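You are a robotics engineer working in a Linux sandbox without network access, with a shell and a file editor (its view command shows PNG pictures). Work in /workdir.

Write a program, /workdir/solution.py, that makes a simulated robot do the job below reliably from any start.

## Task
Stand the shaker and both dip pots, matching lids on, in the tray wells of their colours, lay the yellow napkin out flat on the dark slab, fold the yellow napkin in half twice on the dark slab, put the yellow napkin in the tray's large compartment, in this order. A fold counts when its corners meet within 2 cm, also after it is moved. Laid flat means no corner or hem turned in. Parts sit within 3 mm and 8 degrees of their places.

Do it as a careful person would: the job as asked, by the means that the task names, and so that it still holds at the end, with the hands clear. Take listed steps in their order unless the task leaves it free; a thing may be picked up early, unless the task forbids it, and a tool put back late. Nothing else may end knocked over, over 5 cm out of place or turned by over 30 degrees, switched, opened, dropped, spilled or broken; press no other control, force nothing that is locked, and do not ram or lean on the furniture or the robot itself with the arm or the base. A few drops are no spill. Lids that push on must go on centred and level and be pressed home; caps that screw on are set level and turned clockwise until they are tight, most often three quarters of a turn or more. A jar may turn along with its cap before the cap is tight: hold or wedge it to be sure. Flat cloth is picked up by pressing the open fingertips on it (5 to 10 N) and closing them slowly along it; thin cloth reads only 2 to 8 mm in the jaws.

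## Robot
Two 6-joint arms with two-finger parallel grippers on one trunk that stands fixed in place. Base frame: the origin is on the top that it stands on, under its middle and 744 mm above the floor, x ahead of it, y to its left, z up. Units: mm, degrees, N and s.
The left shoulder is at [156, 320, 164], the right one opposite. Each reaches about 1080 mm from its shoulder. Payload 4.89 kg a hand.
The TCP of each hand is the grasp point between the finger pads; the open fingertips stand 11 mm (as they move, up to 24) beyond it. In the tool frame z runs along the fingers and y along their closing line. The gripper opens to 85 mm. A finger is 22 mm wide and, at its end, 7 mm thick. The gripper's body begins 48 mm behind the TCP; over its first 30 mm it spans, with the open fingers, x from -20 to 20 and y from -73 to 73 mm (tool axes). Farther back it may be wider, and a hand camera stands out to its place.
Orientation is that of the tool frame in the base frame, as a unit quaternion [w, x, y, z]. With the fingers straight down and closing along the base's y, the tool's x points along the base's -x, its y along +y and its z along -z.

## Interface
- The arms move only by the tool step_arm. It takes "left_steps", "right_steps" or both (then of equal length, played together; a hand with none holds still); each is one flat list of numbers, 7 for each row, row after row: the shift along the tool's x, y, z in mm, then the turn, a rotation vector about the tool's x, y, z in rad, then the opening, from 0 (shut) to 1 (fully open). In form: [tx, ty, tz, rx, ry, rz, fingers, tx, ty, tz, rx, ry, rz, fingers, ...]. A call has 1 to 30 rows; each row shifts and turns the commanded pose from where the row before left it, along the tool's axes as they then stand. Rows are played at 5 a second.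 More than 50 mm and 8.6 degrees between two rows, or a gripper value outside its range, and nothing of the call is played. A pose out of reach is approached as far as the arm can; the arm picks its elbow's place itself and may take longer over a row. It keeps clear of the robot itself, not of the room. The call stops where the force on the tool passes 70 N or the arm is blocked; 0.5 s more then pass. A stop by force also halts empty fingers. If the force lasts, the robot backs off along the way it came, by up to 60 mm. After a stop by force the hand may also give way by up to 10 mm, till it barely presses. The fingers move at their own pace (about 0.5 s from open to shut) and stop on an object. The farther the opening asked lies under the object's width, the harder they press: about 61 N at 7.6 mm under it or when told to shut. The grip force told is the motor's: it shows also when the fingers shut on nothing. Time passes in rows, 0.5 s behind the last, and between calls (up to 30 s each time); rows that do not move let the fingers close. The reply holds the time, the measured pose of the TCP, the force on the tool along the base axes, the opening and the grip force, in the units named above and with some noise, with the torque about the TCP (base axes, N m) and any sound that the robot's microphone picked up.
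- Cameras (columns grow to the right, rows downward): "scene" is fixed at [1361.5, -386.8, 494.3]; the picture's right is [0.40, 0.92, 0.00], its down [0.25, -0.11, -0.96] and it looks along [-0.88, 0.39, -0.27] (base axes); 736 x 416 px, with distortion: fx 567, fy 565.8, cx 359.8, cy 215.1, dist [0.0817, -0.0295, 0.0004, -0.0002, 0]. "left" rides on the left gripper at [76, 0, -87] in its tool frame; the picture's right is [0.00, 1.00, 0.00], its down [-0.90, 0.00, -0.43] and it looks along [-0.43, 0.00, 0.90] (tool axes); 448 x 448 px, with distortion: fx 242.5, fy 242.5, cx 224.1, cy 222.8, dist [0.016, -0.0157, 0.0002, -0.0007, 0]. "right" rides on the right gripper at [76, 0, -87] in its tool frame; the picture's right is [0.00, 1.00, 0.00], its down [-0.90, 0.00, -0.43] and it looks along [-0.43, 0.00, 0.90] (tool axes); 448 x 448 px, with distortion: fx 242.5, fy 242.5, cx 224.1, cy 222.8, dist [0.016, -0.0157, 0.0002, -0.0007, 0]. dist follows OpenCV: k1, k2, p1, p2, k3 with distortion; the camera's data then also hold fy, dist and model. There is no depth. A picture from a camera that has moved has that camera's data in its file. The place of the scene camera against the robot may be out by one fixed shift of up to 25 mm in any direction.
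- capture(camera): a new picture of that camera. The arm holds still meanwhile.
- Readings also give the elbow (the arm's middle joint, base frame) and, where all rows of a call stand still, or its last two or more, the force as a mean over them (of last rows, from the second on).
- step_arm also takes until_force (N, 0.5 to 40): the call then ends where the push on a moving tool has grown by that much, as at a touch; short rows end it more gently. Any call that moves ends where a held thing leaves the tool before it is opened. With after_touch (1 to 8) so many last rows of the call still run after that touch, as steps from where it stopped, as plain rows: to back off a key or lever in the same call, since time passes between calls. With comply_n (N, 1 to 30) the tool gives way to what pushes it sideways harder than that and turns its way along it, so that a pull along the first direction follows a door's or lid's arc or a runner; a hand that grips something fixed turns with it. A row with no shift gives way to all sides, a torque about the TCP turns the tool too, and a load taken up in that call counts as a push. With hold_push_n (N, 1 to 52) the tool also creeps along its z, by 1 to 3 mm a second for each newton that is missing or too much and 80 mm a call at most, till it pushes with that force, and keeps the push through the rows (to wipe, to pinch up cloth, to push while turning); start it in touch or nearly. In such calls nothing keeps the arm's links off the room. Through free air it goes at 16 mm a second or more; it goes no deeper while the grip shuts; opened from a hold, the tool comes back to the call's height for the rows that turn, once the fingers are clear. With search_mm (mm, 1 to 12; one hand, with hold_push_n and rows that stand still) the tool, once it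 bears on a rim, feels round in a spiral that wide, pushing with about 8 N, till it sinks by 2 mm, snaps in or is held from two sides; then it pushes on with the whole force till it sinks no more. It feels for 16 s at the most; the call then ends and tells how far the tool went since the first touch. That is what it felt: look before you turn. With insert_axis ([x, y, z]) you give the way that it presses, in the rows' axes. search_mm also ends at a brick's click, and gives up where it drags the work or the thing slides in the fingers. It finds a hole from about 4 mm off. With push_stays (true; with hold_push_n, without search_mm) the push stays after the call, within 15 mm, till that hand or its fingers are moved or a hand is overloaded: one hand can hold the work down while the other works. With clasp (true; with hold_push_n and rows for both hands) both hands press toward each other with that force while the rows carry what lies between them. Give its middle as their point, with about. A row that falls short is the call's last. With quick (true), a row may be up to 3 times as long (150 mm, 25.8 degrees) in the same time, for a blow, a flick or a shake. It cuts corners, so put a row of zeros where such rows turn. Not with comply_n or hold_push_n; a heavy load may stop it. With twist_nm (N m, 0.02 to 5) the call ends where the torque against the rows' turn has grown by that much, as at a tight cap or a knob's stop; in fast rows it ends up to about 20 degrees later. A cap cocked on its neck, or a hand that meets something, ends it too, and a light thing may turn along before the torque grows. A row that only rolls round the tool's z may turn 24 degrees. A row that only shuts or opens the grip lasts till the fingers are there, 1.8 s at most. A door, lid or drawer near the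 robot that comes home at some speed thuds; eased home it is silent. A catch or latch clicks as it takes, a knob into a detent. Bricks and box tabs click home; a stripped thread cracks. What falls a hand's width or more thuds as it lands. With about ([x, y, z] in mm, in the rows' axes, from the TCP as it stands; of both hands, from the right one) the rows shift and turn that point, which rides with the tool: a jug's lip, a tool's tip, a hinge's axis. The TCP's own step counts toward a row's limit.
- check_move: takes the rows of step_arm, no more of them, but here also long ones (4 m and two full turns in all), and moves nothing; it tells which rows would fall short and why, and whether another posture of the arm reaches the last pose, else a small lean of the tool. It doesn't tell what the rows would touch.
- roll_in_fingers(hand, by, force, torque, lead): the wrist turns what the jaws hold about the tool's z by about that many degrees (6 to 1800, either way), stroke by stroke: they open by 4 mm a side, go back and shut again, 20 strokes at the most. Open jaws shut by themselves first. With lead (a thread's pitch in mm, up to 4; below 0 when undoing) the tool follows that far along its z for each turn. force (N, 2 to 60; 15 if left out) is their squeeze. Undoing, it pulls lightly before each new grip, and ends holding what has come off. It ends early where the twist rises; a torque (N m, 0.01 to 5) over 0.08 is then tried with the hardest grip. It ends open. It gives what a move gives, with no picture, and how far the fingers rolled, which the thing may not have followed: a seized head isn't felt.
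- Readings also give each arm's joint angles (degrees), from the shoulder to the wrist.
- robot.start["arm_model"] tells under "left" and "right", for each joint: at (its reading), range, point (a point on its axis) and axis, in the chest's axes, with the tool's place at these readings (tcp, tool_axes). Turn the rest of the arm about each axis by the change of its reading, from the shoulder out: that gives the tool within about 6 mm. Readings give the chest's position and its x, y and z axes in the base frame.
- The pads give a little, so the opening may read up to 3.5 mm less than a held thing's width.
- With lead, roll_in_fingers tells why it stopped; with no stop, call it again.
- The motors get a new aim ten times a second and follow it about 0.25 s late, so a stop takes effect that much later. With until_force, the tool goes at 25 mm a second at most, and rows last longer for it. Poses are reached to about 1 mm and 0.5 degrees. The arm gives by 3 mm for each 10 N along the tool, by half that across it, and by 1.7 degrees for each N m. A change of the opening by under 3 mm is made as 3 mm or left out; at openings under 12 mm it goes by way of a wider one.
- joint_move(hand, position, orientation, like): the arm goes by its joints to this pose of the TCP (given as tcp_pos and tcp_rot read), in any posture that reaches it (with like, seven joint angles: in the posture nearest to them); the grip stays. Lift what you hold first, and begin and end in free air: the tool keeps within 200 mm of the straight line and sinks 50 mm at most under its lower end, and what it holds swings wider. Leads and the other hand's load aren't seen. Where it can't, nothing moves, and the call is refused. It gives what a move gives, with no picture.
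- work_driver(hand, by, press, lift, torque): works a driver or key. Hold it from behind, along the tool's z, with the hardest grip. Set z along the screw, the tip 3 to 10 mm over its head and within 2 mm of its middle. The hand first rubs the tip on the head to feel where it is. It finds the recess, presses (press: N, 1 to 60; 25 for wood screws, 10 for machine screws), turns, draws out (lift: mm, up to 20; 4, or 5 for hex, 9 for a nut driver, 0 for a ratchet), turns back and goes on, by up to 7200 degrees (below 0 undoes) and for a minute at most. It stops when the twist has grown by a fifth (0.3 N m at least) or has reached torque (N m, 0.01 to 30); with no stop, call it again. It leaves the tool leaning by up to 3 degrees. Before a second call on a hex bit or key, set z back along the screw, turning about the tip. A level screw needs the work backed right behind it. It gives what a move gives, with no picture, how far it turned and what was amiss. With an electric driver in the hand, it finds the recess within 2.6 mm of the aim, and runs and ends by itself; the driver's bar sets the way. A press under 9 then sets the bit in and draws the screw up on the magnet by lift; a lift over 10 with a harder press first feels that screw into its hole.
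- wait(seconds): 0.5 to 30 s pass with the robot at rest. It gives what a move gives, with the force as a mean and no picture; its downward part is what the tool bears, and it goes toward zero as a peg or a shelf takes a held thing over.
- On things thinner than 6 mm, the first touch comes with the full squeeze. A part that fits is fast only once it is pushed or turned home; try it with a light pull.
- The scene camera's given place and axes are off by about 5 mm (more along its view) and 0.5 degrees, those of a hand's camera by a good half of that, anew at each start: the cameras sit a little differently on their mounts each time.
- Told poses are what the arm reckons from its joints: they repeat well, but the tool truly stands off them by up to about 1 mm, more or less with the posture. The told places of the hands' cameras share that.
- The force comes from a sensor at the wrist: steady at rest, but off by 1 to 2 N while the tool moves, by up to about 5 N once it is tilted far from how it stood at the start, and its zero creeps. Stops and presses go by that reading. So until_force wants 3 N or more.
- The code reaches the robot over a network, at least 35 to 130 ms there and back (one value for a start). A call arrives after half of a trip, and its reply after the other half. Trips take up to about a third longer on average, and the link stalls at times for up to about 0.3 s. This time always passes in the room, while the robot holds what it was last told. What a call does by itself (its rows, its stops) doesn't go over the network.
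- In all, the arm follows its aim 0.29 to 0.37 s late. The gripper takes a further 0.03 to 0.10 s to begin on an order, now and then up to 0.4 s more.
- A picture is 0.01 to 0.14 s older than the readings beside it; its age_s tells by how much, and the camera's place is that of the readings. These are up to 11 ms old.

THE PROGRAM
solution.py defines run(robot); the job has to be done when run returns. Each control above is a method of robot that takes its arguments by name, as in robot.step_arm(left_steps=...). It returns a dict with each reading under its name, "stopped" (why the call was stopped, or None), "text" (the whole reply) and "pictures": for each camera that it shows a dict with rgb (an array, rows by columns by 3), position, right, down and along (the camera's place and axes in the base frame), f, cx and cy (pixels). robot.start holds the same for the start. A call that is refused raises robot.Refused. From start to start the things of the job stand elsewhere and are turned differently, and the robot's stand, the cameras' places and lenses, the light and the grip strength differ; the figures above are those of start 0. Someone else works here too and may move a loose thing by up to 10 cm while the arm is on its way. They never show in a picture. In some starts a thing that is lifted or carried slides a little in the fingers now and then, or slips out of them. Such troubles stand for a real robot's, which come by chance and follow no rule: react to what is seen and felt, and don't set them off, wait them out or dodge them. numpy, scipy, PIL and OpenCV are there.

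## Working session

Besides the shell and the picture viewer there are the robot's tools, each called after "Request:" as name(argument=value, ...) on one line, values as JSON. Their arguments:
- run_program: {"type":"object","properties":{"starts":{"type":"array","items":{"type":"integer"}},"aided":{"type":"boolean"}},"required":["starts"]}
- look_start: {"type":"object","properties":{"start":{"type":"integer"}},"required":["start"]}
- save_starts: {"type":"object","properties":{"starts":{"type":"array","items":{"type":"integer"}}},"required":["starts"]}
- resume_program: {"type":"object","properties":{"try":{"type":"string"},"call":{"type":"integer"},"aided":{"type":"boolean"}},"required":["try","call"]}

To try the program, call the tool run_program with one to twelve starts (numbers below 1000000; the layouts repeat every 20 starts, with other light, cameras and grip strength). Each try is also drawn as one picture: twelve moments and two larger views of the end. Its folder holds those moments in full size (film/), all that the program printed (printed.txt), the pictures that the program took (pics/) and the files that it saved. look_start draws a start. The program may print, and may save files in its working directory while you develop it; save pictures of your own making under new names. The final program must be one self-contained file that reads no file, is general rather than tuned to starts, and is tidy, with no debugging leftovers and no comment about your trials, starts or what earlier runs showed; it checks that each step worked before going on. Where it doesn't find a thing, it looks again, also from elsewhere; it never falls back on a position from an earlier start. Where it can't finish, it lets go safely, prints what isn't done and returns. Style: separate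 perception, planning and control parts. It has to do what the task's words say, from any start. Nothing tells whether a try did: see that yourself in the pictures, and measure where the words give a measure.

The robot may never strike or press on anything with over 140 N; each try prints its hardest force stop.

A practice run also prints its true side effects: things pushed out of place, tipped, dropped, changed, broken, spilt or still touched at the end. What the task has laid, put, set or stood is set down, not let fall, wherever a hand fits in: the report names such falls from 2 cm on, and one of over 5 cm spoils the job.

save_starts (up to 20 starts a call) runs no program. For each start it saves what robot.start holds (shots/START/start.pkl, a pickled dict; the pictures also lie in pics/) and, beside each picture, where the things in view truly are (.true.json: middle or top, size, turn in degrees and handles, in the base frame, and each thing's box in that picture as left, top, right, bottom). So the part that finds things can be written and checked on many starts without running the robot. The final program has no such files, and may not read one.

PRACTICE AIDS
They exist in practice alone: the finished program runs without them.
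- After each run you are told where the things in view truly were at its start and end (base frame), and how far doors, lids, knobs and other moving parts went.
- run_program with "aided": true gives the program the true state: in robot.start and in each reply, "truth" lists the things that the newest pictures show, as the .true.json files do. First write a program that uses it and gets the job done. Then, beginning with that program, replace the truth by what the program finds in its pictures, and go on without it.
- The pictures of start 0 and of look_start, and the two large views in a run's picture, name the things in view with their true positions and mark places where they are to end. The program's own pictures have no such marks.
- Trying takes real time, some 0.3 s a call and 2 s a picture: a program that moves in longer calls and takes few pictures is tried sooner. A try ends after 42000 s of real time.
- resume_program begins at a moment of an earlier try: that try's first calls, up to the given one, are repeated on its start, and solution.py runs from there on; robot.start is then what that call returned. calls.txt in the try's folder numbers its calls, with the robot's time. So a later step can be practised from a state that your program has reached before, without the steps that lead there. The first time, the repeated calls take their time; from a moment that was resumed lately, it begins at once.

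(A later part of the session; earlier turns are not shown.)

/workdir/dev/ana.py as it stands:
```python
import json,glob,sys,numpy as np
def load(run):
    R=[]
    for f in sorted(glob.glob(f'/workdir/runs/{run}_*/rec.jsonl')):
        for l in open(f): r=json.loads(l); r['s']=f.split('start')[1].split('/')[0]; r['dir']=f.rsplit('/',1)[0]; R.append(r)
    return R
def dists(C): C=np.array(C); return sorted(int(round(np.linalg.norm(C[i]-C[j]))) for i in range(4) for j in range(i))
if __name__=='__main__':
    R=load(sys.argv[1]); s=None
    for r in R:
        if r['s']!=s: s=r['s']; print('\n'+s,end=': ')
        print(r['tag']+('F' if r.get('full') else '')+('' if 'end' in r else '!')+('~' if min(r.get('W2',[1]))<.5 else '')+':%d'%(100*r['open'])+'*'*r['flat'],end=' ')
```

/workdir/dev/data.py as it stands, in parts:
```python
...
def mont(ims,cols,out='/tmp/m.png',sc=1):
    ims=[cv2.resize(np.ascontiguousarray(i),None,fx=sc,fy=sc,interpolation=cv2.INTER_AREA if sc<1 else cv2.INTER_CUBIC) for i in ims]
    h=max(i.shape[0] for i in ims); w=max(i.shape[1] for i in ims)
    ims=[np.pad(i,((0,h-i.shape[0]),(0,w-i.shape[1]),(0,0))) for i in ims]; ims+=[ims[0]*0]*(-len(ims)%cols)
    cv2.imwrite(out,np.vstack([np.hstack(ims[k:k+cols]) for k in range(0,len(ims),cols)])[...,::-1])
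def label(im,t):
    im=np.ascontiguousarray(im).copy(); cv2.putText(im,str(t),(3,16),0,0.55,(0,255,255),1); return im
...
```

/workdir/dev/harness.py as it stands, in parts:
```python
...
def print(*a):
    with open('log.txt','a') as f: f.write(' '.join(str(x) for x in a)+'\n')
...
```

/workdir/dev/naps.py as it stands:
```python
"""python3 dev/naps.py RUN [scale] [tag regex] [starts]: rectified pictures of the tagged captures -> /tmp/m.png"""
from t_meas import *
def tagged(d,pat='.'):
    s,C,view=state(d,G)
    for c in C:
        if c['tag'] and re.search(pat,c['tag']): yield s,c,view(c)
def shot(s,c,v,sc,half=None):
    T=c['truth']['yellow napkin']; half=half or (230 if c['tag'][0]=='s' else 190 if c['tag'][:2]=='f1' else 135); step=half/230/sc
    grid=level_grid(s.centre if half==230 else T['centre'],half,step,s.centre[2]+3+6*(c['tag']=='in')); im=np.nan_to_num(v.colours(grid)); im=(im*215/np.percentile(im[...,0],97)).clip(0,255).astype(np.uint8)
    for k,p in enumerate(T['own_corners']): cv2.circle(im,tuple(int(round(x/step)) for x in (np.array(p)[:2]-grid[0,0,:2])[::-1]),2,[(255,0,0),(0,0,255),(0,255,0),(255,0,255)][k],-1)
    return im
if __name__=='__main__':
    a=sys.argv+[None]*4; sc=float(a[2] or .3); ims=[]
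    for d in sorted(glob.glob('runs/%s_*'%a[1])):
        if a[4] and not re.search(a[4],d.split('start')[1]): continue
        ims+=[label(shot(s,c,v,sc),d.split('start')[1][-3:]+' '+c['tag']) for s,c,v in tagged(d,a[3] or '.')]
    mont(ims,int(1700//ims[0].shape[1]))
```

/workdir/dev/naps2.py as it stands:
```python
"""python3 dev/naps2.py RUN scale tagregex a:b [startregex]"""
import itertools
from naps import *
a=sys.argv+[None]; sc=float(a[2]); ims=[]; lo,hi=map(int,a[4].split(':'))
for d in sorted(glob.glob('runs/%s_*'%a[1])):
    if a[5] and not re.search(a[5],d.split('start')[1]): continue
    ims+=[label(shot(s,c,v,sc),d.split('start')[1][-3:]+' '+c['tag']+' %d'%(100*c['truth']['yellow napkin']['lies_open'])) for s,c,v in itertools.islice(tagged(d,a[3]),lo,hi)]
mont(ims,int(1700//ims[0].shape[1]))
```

Request:
run_program(starts=[489,498,509,518,529,538,549,558,569,589], aided=true)

```text
start 489: the program ran to its end; ended at 766 s after 342 calls; force stops 0; side effects: none; picture: runs/025_start489/film.png
truly, at the start (base frame, mm): bamboo tasting tray middle [323.0, 432.0, 1.0], turned -102.0 degrees; salsa pot middle [409.0, -265.0, 12.0], turned -143.0 degrees; salsa pot lid middle [322.0, -407.0, 4.0], turned 134.0 degrees; guacamole pot middle [431.0, -389.0, 12.0], turned 157.0 degrees; guacamole pot lid middle [156.0, -314.0, 4.0], turned 41.0 degrees; pepper shaker middle [313.0, -288.0, 21.0], turned 127.0 degrees; yellow napkin middle [323.0, 13.0, -4.0], its own corners [[328.0, 116.0, -9.0], [461.0, 163.0, -9.0], [391.0, 68.0, -7.0], [277.0, -161.0, -8.0]], 43% lying open; dark slab top [313.0, 25.0, -10.0], turned -96.0 degrees; tray's large compartment top [278.0, 441.0, -3.0], turned -102.0 degrees
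truly, at the end (base frame, mm): bamboo tasting tray middle [323.0, 432.0, 1.0], turned -102.0 degrees; salsa pot middle [409.0, -265.0, 12.0], turned -143.0 degrees; salsa pot lid middle [322.0, -407.0, 4.0], turned 134.0 degrees; guacamole pot middle [431.0, -389.0, 12.0], turned 157.0 degrees; guacamole pot lid middle [156.0, -314.0, 4.0], turned 41.0 degrees; pepper shaker middle [313.0, -288.0, 21.0], turned 127.0 degrees; yellow napkin middle [314.0, 23.0, -8.0], its own corners [[459.0, -156.0, -9.0], [481.0, 163.0, 1.0], [211.0, 192.0, 0.0], [183.0, -111.0, -8.0]], 90% lying open; dark slab top [313.0, 25.0, -10.0], turned -96.0 degrees; tray's large compartment top [278.0, 441.0, -3.0], turned -102.0 degrees; spice tin leaflet middle [-210.0, 80.0, 129.0], turned -96.0 degrees

start 498: the program ran to its end; ended at 793 s after 332 calls; force stops 0; side effects: none; picture: runs/025_start498/film.png
truly, at the start (base frame, mm): bamboo tasting tray middle [356.0, 391.0, 1.0], turned 94.0 degrees; salsa pot middle [228.0, -448.0, 11.0], turned 121.0 degrees; salsa pot lid middle [183.0, -323.0, 4.0], turned 97.0 degrees; guacamole pot middle [460.0, -287.0, 11.0], turned 51.0 degrees; guacamole pot lid middle [235.0, -241.0, 4.0], turned 2.0 degrees; pepper shaker middle [342.0, -363.0, 20.0], turned -177.0 degrees; yellow napkin middle [294.0, 39.0, -4.0], its own corners [[299.0, 141.0, -8.0], [431.0, 189.0, -9.0], [362.0, 92.0, -7.0], [245.0, -135.0, -8.0]], 43% lying open; dark slab top [318.0, 12.0, -9.0], turned -93.0 degrees; tray's large compartment top [400.0, 395.0, -3.0], turned 94.0 degrees
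truly, at the end (base frame, mm): bamboo tasting tray middle [356.0, 391.0, 1.0], turned 94.0 degrees; salsa pot middle [228.0, -448.0, 11.0], turned 121.0 degrees; salsa pot lid middle [183.0, -323.0, 4.0], turned 97.0 degrees; guacamole pot middle [460.0, -287.0, 11.0], turned 51.0 degrees; guacamole pot lid middle [235.0, -241.0, 4.0], turned 2.0 degrees; pepper shaker middle [342.0, -363.0, 20.0], turned -177.0 degrees; yellow napkin middle [340.0, 35.0, -8.0], its own corners [[471.0, -142.0, -7.0], [467.0, 151.0, -7.0], [228.0, 204.0, -9.0], [196.0, -111.0, -9.0]], 89% lying open; dark slab top [318.0, 12.0, -9.0], turned -93.0 degrees; tray's large compartment top [400.0, 395.0, -3.0], turned 94.0 degrees

start 509: the program ran to its end; ended at 791 s after 348 calls; force stops 0; side effects: none; picture: runs/025_start509/film.png
truly, at the start (base frame, mm): bamboo tasting tray middle [323.0, 432.0, 1.0], turned -102.0 degrees; salsa pot middle [409.0, -265.0, 12.0], turned -143.0 degrees; salsa pot lid middle [321.0, -407.0, 4.0], turned 134.0 degrees; guacamole pot middle [431.0, -389.0, 12.0], turned 157.0 degrees; guacamole pot lid middle [156.0, -314.0, 4.0], turned 41.0 degrees; pepper shaker middle [313.0, -288.0, 21.0], turned 127.0 degrees; yellow napkin middle [323.0, 13.0, -4.0], its own corners [[328.0, 116.0, -9.0], [461.0, 162.0, -9.0], [391.0, 68.0, -7.0], [277.0, -161.0, -8.0]], 43% lying open; dark slab top [313.0, 25.0, -10.0], turned -96.0 degrees; tray's large compartment top [278.0, 441.0, -3.0], turned -102.0 degrees
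truly, at the end (base frame, mm): bamboo tasting tray middle [323.0, 432.0, 1.0], turned -102.0 degrees; salsa pot middle [409.0, -265.0, 12.0], turned -143.0 degrees; salsa pot lid middle [321.0, -407.0, 4.0], turned 134.0 degrees; guacamole pot middle [431.0, -389.0, 12.0], turned 157.0 degrees; guacamole pot lid middle [156.0, -314.0, 4.0], turned 41.0 degrees; pepper shaker middle [313.0, -288.0, 21.0], turned 127.0 degrees; yellow napkin middle [319.0, 17.0, -8.0], its own corners [[451.0, -168.0, -8.0], [498.0, 155.0, -9.0], [192.0, 197.0, -9.0], [152.0, -117.0, -9.0]], 98% lying open; dark slab top [313.0, 25.0, -10.0], turned -96.0 degrees; tray's large compartment top [278.0, 441.0, -3.0], turned -102.0 degrees; spice tin leaflet middle [-210.0, 80.0, 129.0], turned -96.0 degrees

start 518: the program ran to its end; ended at 4 s after 6 calls; force stops 0; side effects: none; picture: runs/025_start518/film.png
truly, at the start (base frame, mm): bamboo tasting tray middle [356.0, 391.0, 1.0], turned 94.0 degrees; salsa pot middle [228.0, -448.0, 11.0], turned 121.0 degrees; salsa pot lid middle [183.0, -323.0, 4.0], turned 97.0 degrees; guacamole pot middle [460.0, -287.0, 11.0], turned 51.0 degrees; guacamole pot lid middle [235.0, -241.0, 4.0], turned 2.0 degrees; pepper shaker middle [342.0, -363.0, 20.0], turned -177.0 degrees; yellow napkin middle [294.0, 39.0, -4.0], its own corners [[299.0, 141.0, -8.0], [431.0, 189.0, -9.0], [362.0, 92.0, -7.0], [245.0, -135.0, -8.0]], 43% lying open; tray's large compartment top [400.0, 395.0, -3.0], turned 94.0 degrees
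truly, at the end (base frame, mm): bamboo tasting tray middle [356.0, 391.0, 1.0], turned 94.0 degrees; salsa pot middle [228.0, -448.0, 11.0], turned 121.0 degrees; salsa pot lid middle [183.0, -323.0, 4.0], turned 97.0 degrees; guacamole pot middle [460.0, -287.0, 11.0], turned 51.0 degrees; guacamole pot lid middle [235.0, -241.0, 4.0], turned 2.0 degrees; pepper shaker middle [342.0, -363.0, 20.0], turned -177.0 degrees; yellow napkin middle [294.0, 39.0, -4.0], its own corners [[299.0, 141.0, -8.0], [431.0, 189.0, -9.0], [362.0, 92.0, -7.0], [245.0, -135.0, -8.0]], 43% lying open; tray's large compartment top [400.0, 395.0, -3.0], turned 94.0 degrees; wooden rolling pin middle [11.0, -813.0, 170.0], turned -85.0 degrees; fork middle [-32.0, -1096.0, 162.0], turned 175.0 degrees
EXC                     ~~~~~~~~~^^^^^^^^^^^^^
  File "solution.py", line 1631, in true_site
    sl=T['dark slab']; S=np.array(sl['top'],float); site=Site(); site.level=S[2]; site.slab=Square(S,sl['yaw']+90,210); n=site.slab.axes()[:,1]; site.wall=(n,n@S+636)
       ~^^^^^^^^^^^^^
KeyError: 'dark slab'

start 529: the program ran to its end; ended at 781 s after 333 calls; force stops 0; side effects: none; picture: runs/025_start529/film.png
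truly, at the start (base frame, mm): bamboo tasting tray middle [323.0, 432.0, 1.0], turned -102.0 degrees; salsa pot middle [409.0, -265.0, 12.0], turned -143.0 degrees; salsa pot lid middle [322.0, -407.0, 4.0], turned 134.0 degrees; guacamole pot middle [431.0, -389.0, 12.0], turned 157.0 degrees; guacamole pot lid middle [156.0, -314.0, 4.0], turned 41.0 degrees; pepper shaker middle [313.0, -288.0, 21.0], turned 127.0 degrees; yellow napkin middle [323.0, 13.0, -4.0], its own corners [[328.0, 116.0, -9.0], [461.0, 163.0, -9.0], [391.0, 68.0, -7.0], [277.0, -161.0, -8.0]], 43% lying open; dark slab top [313.0, 25.0, -10.0], turned -96.0 degrees; tray's large compartment top [278.0, 441.0, -3.0], turned -102.0 degrees
truly, at the end (base frame, mm): bamboo tasting tray middle [323.0, 432.0, 1.0], turned -102.0 degrees; salsa pot middle [409.0, -265.0, 12.0], turned -143.0 degrees; salsa pot lid middle [322.0, -407.0, 4.0], turned 134.0 degrees; guacamole pot middle [431.0, -389.0, 12.0], turned 157.0 degrees; guacamole pot lid middle [156.0, -314.0, 4.0], turned 41.0 degrees; pepper shaker middle [313.0, -288.0, 21.0], turned 127.0 degrees; yellow napkin middle [320.0, 25.0, -9.0], its own corners [[459.0, -151.0, -9.0], [492.0, 169.0, -9.0], [184.0, 201.0, -8.0], [151.0, -124.0, -9.0]], 96% lying open; dark slab top [313.0, 25.0, -10.0], turned -96.0 degrees; tray's large compartment top [278.0, 441.0, -3.0], turned -102.0 degrees

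start 538: the program ran to its end; ended at 795 s after 377 calls; force stops 0; side effects: none; picture: runs/025_start538/film.png
truly, at the start (base frame, mm): bamboo tasting tray middle [356.0, 391.0, 1.0], turned 94.0 degrees; salsa pot middle [228.0, -448.0, 11.0], turned 121.0 degrees; salsa pot lid middle [183.0, -323.0, 4.0], turned 97.0 degrees; guacamole pot middle [460.0, -287.0, 11.0], turned 51.0 degrees; guacamole pot lid middle [235.0, -241.0, 4.0], turned 2.0 degrees; pepper shaker middle [342.0, -363.0, 20.0], turned -177.0 degrees; yellow napkin middle [294.0, 39.0, -4.0], its own corners [[299.0, 141.0, -8.0], [431.0, 189.0, -9.0], [362.0, 92.0, -7.0], [245.0, -135.0, -8.0]], 43% lying open; dark slab top [318.0, 12.0, -9.0], turned -93.0 degrees; tray's large compartment top [400.0, 395.0, -3.0], turned 94.0 degrees
truly, at the end (base frame, mm): bamboo tasting tray middle [356.0, 391.0, 1.0], turned 94.0 degrees; salsa pot middle [228.0, -448.0, 11.0], turned 121.0 degrees; salsa pot lid middle [183.0, -323.0, 4.0], turned 97.0 degrees; guacamole pot middle [460.0, -287.0, 11.0], turned 51.0 degrees; guacamole pot lid middle [235.0, -241.0, 4.0], turned 2.0 degrees; pepper shaker middle [342.0, -363.0, 20.0], turned -177.0 degrees; yellow napkin middle [336.0, 22.0, -5.0], its own corners [[371.0, -88.0, -9.0], [463.0, 184.0, -3.0], [174.0, 154.0, -9.0], [225.0, -150.0, 5.0]], 74% lying open; dark slab top [318.0, 12.0, -9.0], turned -93.0 degrees; tray's large compartment top [400.0, 395.0, -3.0], turned 94.0 degrees

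start 549: the program ran to its end; ended at 790 s after 363 calls; force stops 0; side effects: none; picture: runs/025_start549/film.png
truly, at the start (base frame, mm): bamboo tasting tray middle [323.0, 432.0, 1.0], turned -102.0 degrees; salsa pot middle [409.0, -265.0, 12.0], turned -143.0 degrees; salsa pot lid middle [322.0, -407.0, 4.0], turned 134.0 degrees; guacamole pot middle [431.0, -389.0, 12.0], turned 157.0 degrees; guacamole pot lid middle [156.0, -314.0, 4.0], turned 41.0 degrees; pepper shaker middle [313.0, -288.0, 21.0], turned 127.0 degrees; yellow napkin middle [323.0, 13.0, -4.0], its own corners [[328.0, 116.0, -9.0], [461.0, 163.0, -9.0], [391.0, 68.0, -7.0], [277.0, -161.0, -8.0]], 43% lying open; dark slab top [313.0, 25.0, -10.0], turned -96.0 degrees; tray's large compartment top [278.0, 441.0, -3.0], turned -102.0 degrees
truly, at the end (base frame, mm): bamboo tasting tray middle [323.0, 432.0, 1.0], turned -102.0 degrees; salsa pot middle [409.0, -265.0, 12.0], turned -143.0 degrees; salsa pot lid middle [322.0, -407.0, 4.0], turned 134.0 degrees; guacamole pot middle [431.0, -389.0, 12.0], turned 157.0 degrees; guacamole pot lid middle [156.0, -314.0, 4.0], turned 41.0 degrees; pepper shaker middle [313.0, -288.0, 21.0], turned 127.0 degrees; yellow napkin middle [319.0, 36.0, -8.0], its own corners [[466.0, -136.0, -7.0], [482.0, 176.0, 11.0], [190.0, 197.0, -9.0], [160.0, -116.0, -7.0]], 93% lying open; dark slab top [313.0, 25.0, -10.0], turned -96.0 degrees; tray's large compartment top [278.0, 441.0, -3.0], turned -102.0 degrees; spice tin leaflet middle [-210.0, 80.0, 129.0], turned -96.0 degrees

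start 558: the program ran to its end; ended at 765 s after 340 calls; force stops 0; side effects: none; picture: runs/025_start558/film.png
truly, at the start (base frame, mm): bamboo tasting tray middle [356.0, 391.0, 1.0], turned 94.0 degrees; salsa pot middle [228.0, -448.0, 11.0], turned 121.0 degrees; salsa pot lid middle [183.0, -323.0, 4.0], turned 97.0 degrees; guacamole pot middle [460.0, -287.0, 11.0], turned 51.0 degrees; guacamole pot lid middle [235.0, -241.0, 4.0], turned 2.0 degrees; pepper shaker middle [342.0, -363.0, 20.0], turned -177.0 degrees; yellow napkin middle [294.0, 39.0, -4.0], its own corners [[299.0, 141.0, -8.0], [431.0, 189.0, -9.0], [362.0, 92.0, -7.0], [245.0, -135.0, -8.0]], 43% lying open; dark slab top [318.0, 12.0, -9.0], turned -93.0 degrees; tray's large compartment top [400.0, 395.0, -3.0], turned 94.0 degrees
truly, at the end (base frame, mm): bamboo tasting tray middle [356.0, 391.0, 1.0], turned 94.0 degrees; salsa pot middle [228.0, -448.0, 11.0], turned 121.0 degrees; salsa pot lid middle [183.0, -323.0, 4.0], turned 97.0 degrees; guacamole pot middle [460.0, -287.0, 11.0], turned 51.0 degrees; guacamole pot lid middle [235.0, -241.0, 4.0], turned 2.0 degrees; pepper shaker middle [342.0, -363.0, 20.0], turned -177.0 degrees; yellow napkin middle [327.0, 12.0, -8.0], its own corners [[475.0, -158.0, -9.0], [490.0, 166.0, -9.0], [181.0, 180.0, -8.0], [174.0, -138.0, 2.0]], 96% lying open; dark slab top [318.0, 12.0, -9.0], turned -93.0 degrees; tray's large compartment top [400.0, 395.0, -3.0], turned 94.0 degrees

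start 569: the program ran to its end; ended at 794 s after 377 calls; force stops 0; side effects: none; picture: runs/025_start569/film.png
truly, at the start (base frame, mm): bamboo tasting tray middle [323.0, 432.0, 1.0], turned -102.0 degrees; salsa pot middle [409.0, -265.0, 12.0], turned -143.0 degrees; salsa pot lid middle [322.0, -407.0, 4.0], turned 134.0 degrees; guacamole pot middle [431.0, -389.0, 12.0], turned 157.0 degrees; guacamole pot lid middle [156.0, -314.0, 4.0], turned 41.0 degrees; pepper shaker middle [313.0, -288.0, 21.0], turned 127.0 degrees; yellow napkin middle [323.0, 13.0, -4.0], its own corners [[328.0, 116.0, -9.0], [461.0, 163.0, -9.0], [391.0, 68.0, -7.0], [277.0, -161.0, -8.0]], 43% lying open; dark slab top [313.0, 25.0, -10.0], turned -96.0 degrees; tray's large compartment top [278.0, 441.0, -3.0], turned -102.0 degrees
truly, at the end (base frame, mm): bamboo tasting tray middle [323.0, 432.0, 1.0], turned -102.0 degrees; salsa pot middle [409.0, -265.0, 12.0], turned -143.0 degrees; salsa pot lid middle [322.0, -407.0, 4.0], turned 134.0 degrees; guacamole pot middle [431.0, -389.0, 12.0], turned 157.0 degrees; guacamole pot lid middle [156.0, -314.0, 4.0], turned 41.0 degrees; pepper shaker middle [313.0, -288.0, 21.0], turned 127.0 degrees; yellow napkin middle [324.0, 112.0, -4.0], its own corners [[541.0, 120.0, -9.0], [387.0, -28.0, 8.0], [118.0, 96.0, 7.0], [235.0, 51.0, -8.0]], 54% lying open; dark slab top [313.0, 25.0, -10.0], turned -96.0 degrees; tray's large compartment top [278.0, 441.0, -3.0], turned -102.0 degrees

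start 589: the program ran to its end; ended at 765 s after 341 calls; force stops 0; side effects: none; picture: runs/025_start589/film.png
truly, at the start (base frame, mm): bamboo tasting tray middle [323.0, 432.0, 1.0], turned -102.0 degrees; salsa pot middle [409.0, -265.0, 12.0], turned -143.0 degrees; salsa pot lid middle [322.0, -407.0, 4.0], turned 134.0 degrees; guacamole pot middle [431.0, -389.0, 12.0], turned 157.0 degrees; guacamole pot lid middle [156.0, -314.0, 4.0], turned 41.0 degrees; pepper shaker middle [313.0, -288.0, 21.0], turned 127.0 degrees; yellow napkin middle [323.0, 13.0, -4.0], its own corners [[328.0, 116.0, -9.0], [461.0, 163.0, -9.0], [391.0, 68.0, -7.0], [277.0, -161.0, -8.0]], 43% lying open; dark slab top [313.0, 25.0, -10.0], turned -96.0 degrees; tray's large compartment top [278.0, 441.0, -3.0], turned -102.0 degrees
truly, at the end (base frame, mm): bamboo tasting tray middle [323.0, 432.0, 1.0], turned -102.0 degrees; salsa pot middle [409.0, -265.0, 12.0], turned -143.0 degrees; salsa pot lid middle [322.0, -407.0, 4.0], turned 134.0 degrees; guacamole pot middle [431.0, -389.0, 12.0], turned 157.0 degrees; guacamole pot lid middle [156.0, -314.0, 4.0], turned 41.0 degrees; pepper shaker middle [313.0, -288.0, 21.0], turned 127.0 degrees; yellow napkin middle [328.0, 38.0, -9.0], its own corners [[463.0, -149.0, -9.0], [502.0, 162.0, -2.0], [201.0, 225.0, -9.0], [144.0, -98.0, -9.0]], 98% lying open; dark slab top [313.0, 25.0, -10.0], turned -96.0 degrees; tray's large compartment top [278.0, 441.0, -3.0], turned -102.0 degrees
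```

```bash
cd /workdir && python3 - <<'E'
import sys; sys.path.insert(0,'/workdir/dev')
from ana import *
import itertools
R=load('025')
for s,G in itertools.groupby(R,lambda r:r['s']):
    G=list(G); print(s,'steps',G[1]['g']['steps'],'p1',dists(G[0]['C1'])[3],G[1].get('W'),G[1].get('GF'),G[1].get('GF2'))
    out=[]
    for r in G[1:]:
        C=np.array(r['C1']); a,b=r['hem']; d=lambda i,j:int(round(np.linalg.norm((C[i%4]-C[j%4])[:2])))-300
        g,e=r['g'],r['e']; t='%s%g/%d/%d/%d/%d'%('x'*(r['op']=='fix'),g['shut'],g['pin'],g['ins'],-e['lean'],e['z'])
        out.append(t+('!'+str(r.get('z')) if 'end' not in r else ':%d,%d,%d|%d'%(d(a,a-1),d(b,b+1),d(a,b),d(a+2,b+2))))
    print('  ',' '.join(out))
E
python3 dev/naps2.py 025 0.42 '^s' 2:11 '489|509|529|549|558|589'
```

```text
489 steps 6 p1 298 [1.9, 1.9] [21.9, 20.5] [22.2, 20.4]
   0/38/56/45/8:18,23,17|17 0/34/24/45/8:19,-9,13|22 0/38/40/0/20:-75,18,1|-25 x0/34/30/45/20:18,-84,-6|-1 0/34/40/45/8:-95,10,-5|-24 x0/38/30/25/8:-19,-221,-33|2 x0/34/30/0/20:-213,-47,-1|-33 x0/34/30/25/20:-29,-49,-28|6 0/34/13/0/20:-36,-11,11|-17 x0/38/30/0/8:-17,-1,-1|16 0/34/8/0/20:-9,-22,10|22 0/34/24/45/20:-25,-18,11|15 0/34/13/45/8:-15,-14,9|18 0/38/24/45/20:-23,-18,3|19 0/38/13/25/20:-15,-15,14|7 0/34/24/0/8:-28,-20,4|20
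498 steps 6 p1 311 [1.6, 1.6] [78.7, 78.7] [78.3, 78.4]
   0/34/24/0/20:16,14,12|26 0/34/56/0/20:14,18,23|15 0/38/40/45/20:19,8,11|23 0/34/40/45/8:14,21,23|12 0/34/40/0/20:21,13,9|26 0/34/56/45/8:18,19,25|10 0/34/56/25/20:-10,-19,10|22 0/38/24/45/20:-18,-68,13|15 0/34/13/0/20:-56,-17,2|15 0/34/8/45/8:-26,-47,13|8 0/34/24/0/20:-51,-37,-10|13 0/34/8/45/20:-65,-33,15|-17 x0/34/30/45/20:-13,-104,14|16 0/38/24/45/20:-63,-36,13|-4 0/34/24/0/8:-23,-55,-7|17
509 steps 6 p1 291 [2.1, 2.1] [6.0, 20.0] [5.7, 19.9]
   2/38/40/0/8:8,19,12|24 2/38/24/45/8:13,16,25|14 2/34/40/25/8:15,16,15|26 2/34/24/25/8:16,13,14|15 2/38/24/45/20:10,16,19|16 2/38/40/45/8:15,8,13|19 2/34/24/45/8:8,11,22|15 2/34/24/45/20:11,6,16|21 2/34/8/45/8:7,10,24|15 2/34/13/45/8:9,5,16|24 2/34/24/0/8:6,9,24|16 2/38/24/25/8:10,9,16|25 2/34/8/0/8:8,11,24|17 2/34/24/45/20:11,9,18|25 2/38/24/0/8:8,10,25|17 2/38/8/45/8:9,3,17|26
529 steps 6 p1 310 [2.0, 2.0] [11.8, 6.2] [11.6, 6.0]
   3/34/40/25/8:8,21,12|24 3/34/56/0/20:21,8,17|12 3/34/24/0/20:8,16,17|18 3/38/24/45/8:10,8,21|17 3/34/24/0/20:8,9,18|22 3/34/40/45/20:11,9,23|17 3/38/24/45/20:8,12,19|24 3/34/8/25/20:13,10,24|19 3/34/8/0/8:10,12,20|25 3/34/13/25/20:12,11,25|20 3/38/13/25/20:10,13,22|25 3/34/13/0/20:12,10,24|21 3/34/13/25/20:10,11,22|26 3/34/8/0/8:11,13,24|23 3/34/8/25/8:9,10,22|27
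538 steps 6 p1 303 [2.4, 4.1] [0.7, 0.0] [0.3, 0.0]
   3/38/56/0/20:-158,-13,-110|-137 x0/38/30/0/20:-69,-51,-47|-227 x0/38/30/0/8:-39,-1,-163|-67 x0/34/30/45/20:-6,-42,-87|-157 x0/34/15/0/20:-122,16,-15|-60 x0/34/30/0/20:18,-7,-1|17 3/34/24/0/20:-187,6,-40|-84 x0/34/30/25/8:23,-67,-84|-38 x0/34/30/0/20:-85,-36,-44|-107 x0/38/30/25/8:-33,-60,-88|-40 x0/34/28/45/20:-52,-44,-57|-92 x0/34/28/45/8:-33,-40,-53|-35 x0/38/13/45/20:-65,-24,-28|-90 x0/38/26/45/8:0,-44,-59|-19 x0/38/27/0/20:-16,-9,-64|-68 x0/34/21/45/20:-9,-141,8|-13
549 steps 6 p1 305 [2.2, 1.4] [42.1, 32.0] [42.3, 31.1]
   1/34/40/25/8:2,12,-3|22 1/34/24/0/20:1,4,18|1 1/34/24/25/20:6,-1,4|20 1/38/40/0/20:-18,7,15|4 1/38/56/25/20:7,-13,6|16 1/34/56/45/8:-15,6,16|4 1/38/56/45/20:7,-14,6|17 1/38/13/45/8:-5,6,13|7 1/34/13/45/8:8,-3,5|14 1/34/24/25/8:-9,7,17|5 1/34/13/45/8:7,-6,6|18 1/34/24/0/20:-17,7,15|7 1/34/13/25/20:10,-5,6|16 1/34/8/25/20:-5,9,16|7 1/38/24/25/20:8,2,13|16 1/34/24/0/20:-7,7,14|12
558 steps 6 p1 288 [2.0, 2.0] [25.9, 25.5] [26.4, 26.0]
   1/34/24/25/20:10,19,18|22 1/34/40/25/8:16,-4,11|18 1/34/24/0/8:-2,14,19|15 1/34/40/0/8:15,0,6|20 1/34/40/25/8:1,15,18|9 1/34/40/0/20:16,1,5|21 1/34/56/25/8:1,14,19|9 1/38/24/25/20:14,-4,14|19 1/38/13/0/20:-1,13,22|15 1/34/13/25/8:13,2,17|22 1/34/13/0/8:0,13,22|18 1/34/13/25/8:12,4,18|23 1/38/8/25/20:3,12,24|18 1/38/8/0/8:9,3,16|25 1/34/24/25/8:2,9,24|18
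569 steps 1 p1 302 [2.9, 2.6] [0.3, 1.4] [0.6, 1.0]
   2.5/34/24/45/20:14,22,20|25 2.5/34/40/25/20:21,14,25|20 2.5/38/56/0/8:-15,-191,-43|-221 x0/34/30/25/20:22,1,20|13 2.5/34/24/45/20:8,19,19|26 2.5/34/24/45/20:-185,-28,-43|-86 x0/38/13/25/8:-11,-211,-74|-105 x0/38/27/0/20:-52,11,12|-12 2.5/38/13/25/20:12,-19,13|17 2.5/38/24/45/20:7,14,17|18 2.5/38/13/0/20:-83,-138,-15|19 2.5/34/13/25/20:-127,-90,-107|-87 x0/34/30/45/8:-29,-23,-68|-63 x0/34/30/25/20:-8,-11,-157|-98 x0/34/30/45/8:-9,-10,-91|-158 x0/34/30/45/8:-4,14,-175|-86
589 steps 1 p1 302 [2.1, 2.1] [27.9, 27.9] [27.6, 27.7]
   0/34/40/25/8:14,15,1|26 0/38/56/25/20:18,17,25|10 0/38/56/45/20:20,17,12|26 0/34/40/45/8:19,21,25|16 0/34/56/25/8:22,9,8|24 0/38/40/45/20:15,19,24|20 0/34/56/45/8:22,16,14|26 0/34/13/45/8:17,21,25|21 0/34/13/45/8:22,4,17|28 0/34/8/45/8:9,23,25|19 0/38/13/45/8:24,10,15|29 0/38/8/25/8:7,21,22|20 0/38/24/0/20:22,6,12|25 0/34/13/45/20:10,25,26|16 0/34/13/25/8:23,8,13|28
```

View /tmp/m.png

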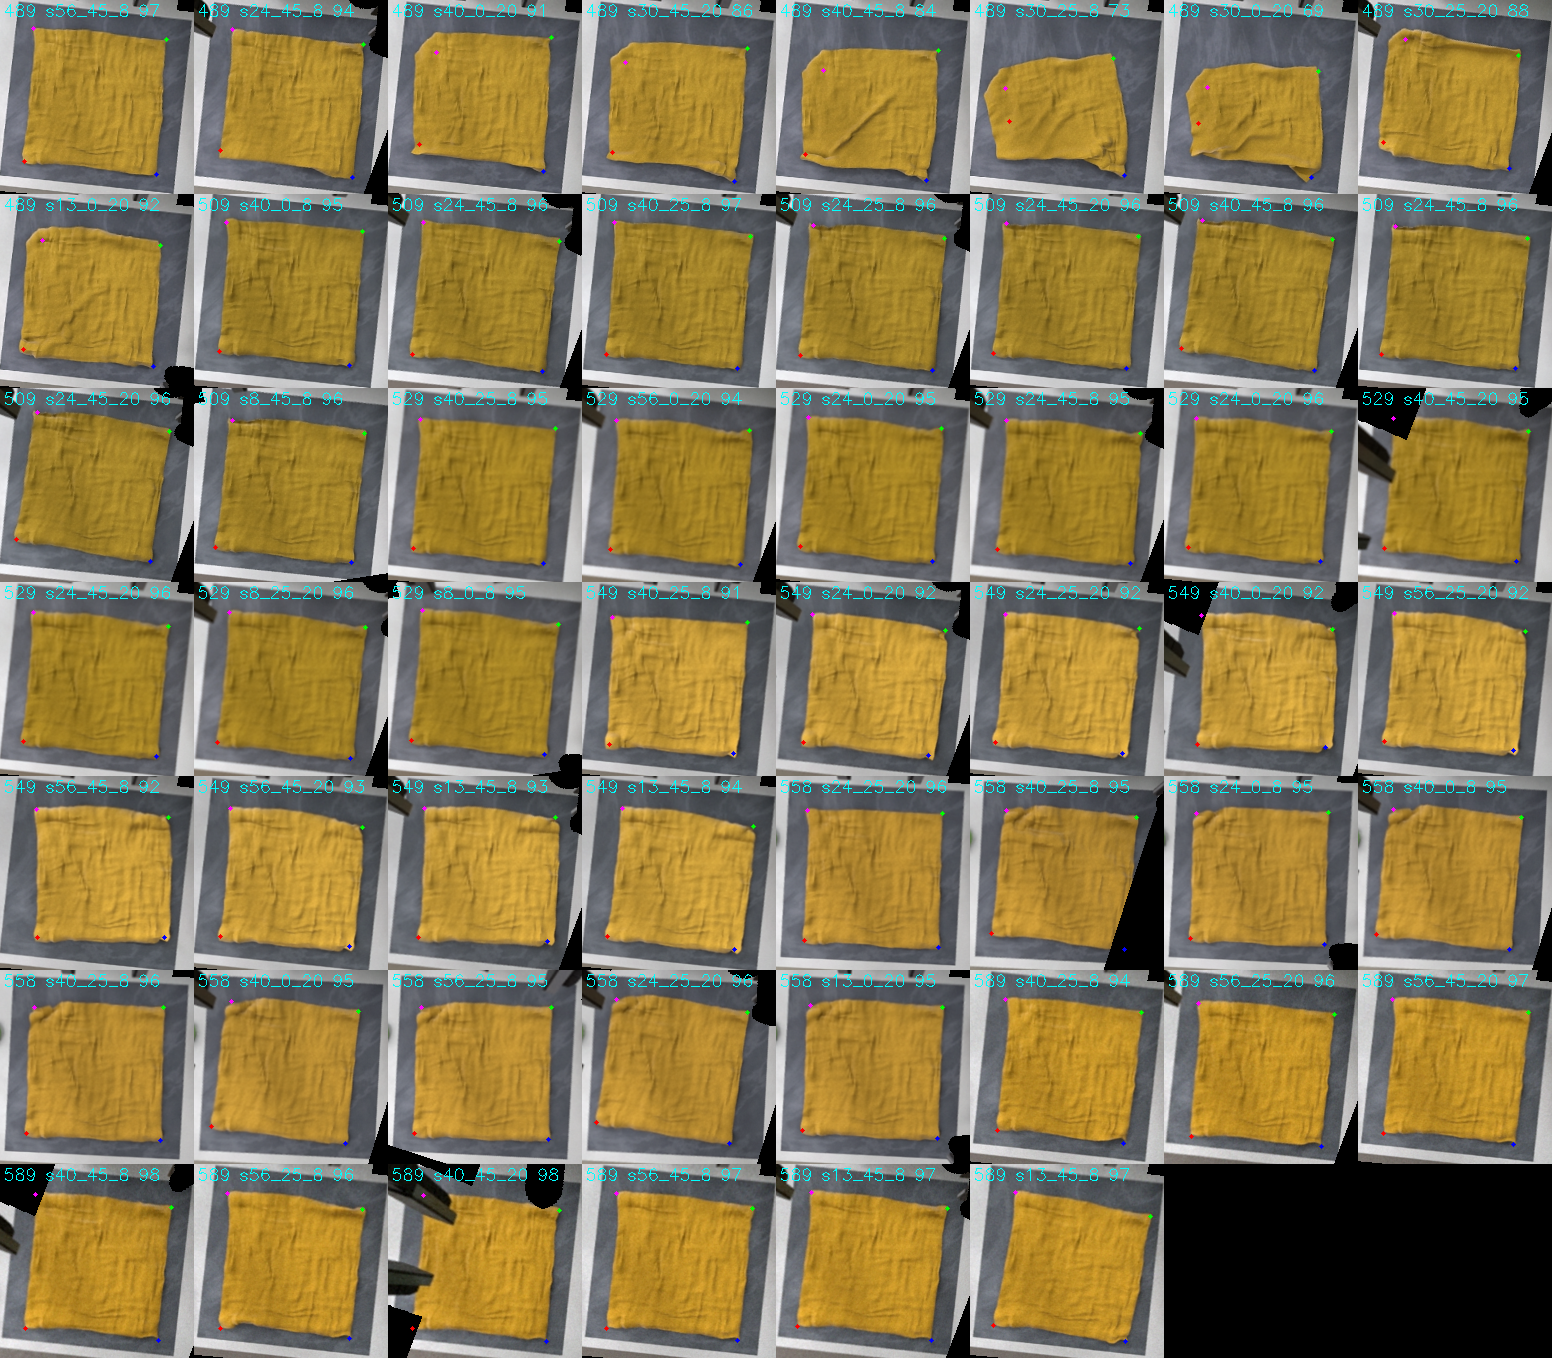

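```bash
cd /workdir && cat > /tmp/a.py <<'E'
import sys; sys.path.insert(0,'/workdir/dev')
from naps import *
ims=[]
for st,ks in((529,(2,3,4,13)),(589,(2,3,4,13))):
    L=list(tagged('runs/025_start%d'%st,'^s'))
    ims+=[label(shot(*L[k],.9,200)[:400,:400],'%d %d %s'%(st,k,L[k][1]['tag'])) for k in ks]
L=list(tagged('runs/025_start529','^w'))
ims+=[label(np.ascontiguousarray(np.asarray(L[k][1]['pic']['rgb'])[48:448,24:424]),'w%d'%k) for k in(0,1,2,11)]
mont(ims,4)
E
python3 /tmp/a.py; python3 - <<'E'
import sys; sys.path.insert(0,'/workdir/dev')
from ana import *
import itertools
R=load('025')
for s,G in itertools.groupby(R,lambda r:r['s']):
    G=[r for r in G if r['op']=='p' and 'W' in r][:7]; print(s,G[0]['g']['shut'],G[0]['g']['steps'],' '.join('%.1f/%d'%(w,g) for r in G for w,g in zip(r['W'],r['GF'])))
E
grep -A4 -m3 -B2 "w2.0 g1[0-9] .*w2.0 g" runs/025_start529/log.txt | sed 's/ R \[.*//' | head -8; sed -n 19,23p runs/025_start529/log.txt | sed 's/ R \[.*//'
```

```text
489 0 6 1.9/21 1.9/20 1.9/22 1.9/22 1.9/22 2.4/20 2.4/19 2.4/22 1.9/19 8.1/17 1.9/22 1.9/23 2.7/22 2.7/20
498 0 6 1.6/78 1.6/78 1.6/62 1.6/78 2.0/72 1.6/75 1.6/72 1.6/78 1.6/70 1.6/78 1.6/78 1.6/77 1.6/78 1.6/79
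509 2 6 2.1/6 2.1/20 2.1/11 2.1/12 2.1/13 2.1/31 2.1/3 2.5/7 2.1/23 2.1/10 5.1/3 2.5/3 2.1/15 2.1/25
529 3 6 2.0/11 2.0/6 2.0/5 2.3/5 2.3/6 2.3/3 2.0/11 2.3/11 2.0/14 2.3/4 2.0/10 2.3/8 2.3/9 2.0/9
538 3 6 2.4/0 4.1/0 2.4/2 2.0/0
549 1 6 2.2/42 1.4/32 2.2/48 2.2/49 2.2/44 2.2/53 2.2/35 2.2/17 2.2/48 2.2/48 1.4/53 2.2/6 2.2/5 2.2/41
558 1 6 2.0/25 2.0/25 2.0/21 2.0/24 2.0/25 2.0/25 2.0/26 2.0/24 2.0/26 2.0/25 2.0/24 2.0/24 2.0/25 2.0/25
569 2.5 1 2.9/0 2.6/1 2.9/0 2.6/2 1.9/39 2.6/2 2.6/0 2.6/1 2.6/3 3.8/0 2.9/2 2.9/0 2.6/2 2.6/2
589 0 1 2.1/27 2.1/27 2.1/28 2.1/28 2.4/5 2.1/28 2.1/27 2.4/3 2.1/27 2.1/27 2.1/27 2.1/27 2.1/28 2.1/24
  #37 t76.3 step L [414.5, 128.0, 13.3] F[0.3, 0.5, 3.1] w42.5 g0
  #38 t77.7 step L [414.7, 128.0, 13.2] F[0.1, 0.7, 5.6] w42.5 g1
  #39 t79.9 step L [396.1, 129.8, 14.9] F[1.2, 0.0, 3.3] w2.0 g12
  #40 t81.4 step L [393.2, 128.8, 38.7] F[0.1, 0.4, -0.1] w2.0 g12
  #41 cap005 left
tag 5 w3
  #42 t85.9 step L [137.7, 158.6, 362.7] F[0.2, -0.2, -0.2] w2.0 g12
  #43 t93.0 step L [429.2, 127.0, 38.6] F[-0.5, 1.2, 0.0] w2.0 g12
  #18 t33.1 step L [299.3, 135.6, 13.5] F[-0.8, 0.6, 5.0] w43.7 g1
  #19 t35.3 step L [301.3, 114.9, 15.9] F[0.6, 1.4, 3.8] w2.0 g23
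  #20 t36.8 step L [302.3, 114.5, 38.2] F[0.0, 0.4, -0.5] w2.0 g23
  #21 t41.4 step L [231.3, -167.2, 361.0] F[0.1, 0.3, 0.1] w2.0 g23
  #22 t48.3 step L [263.1, 122.2, 36.9] F[0.4, -0.7, -0.2] w2.0 g23
```

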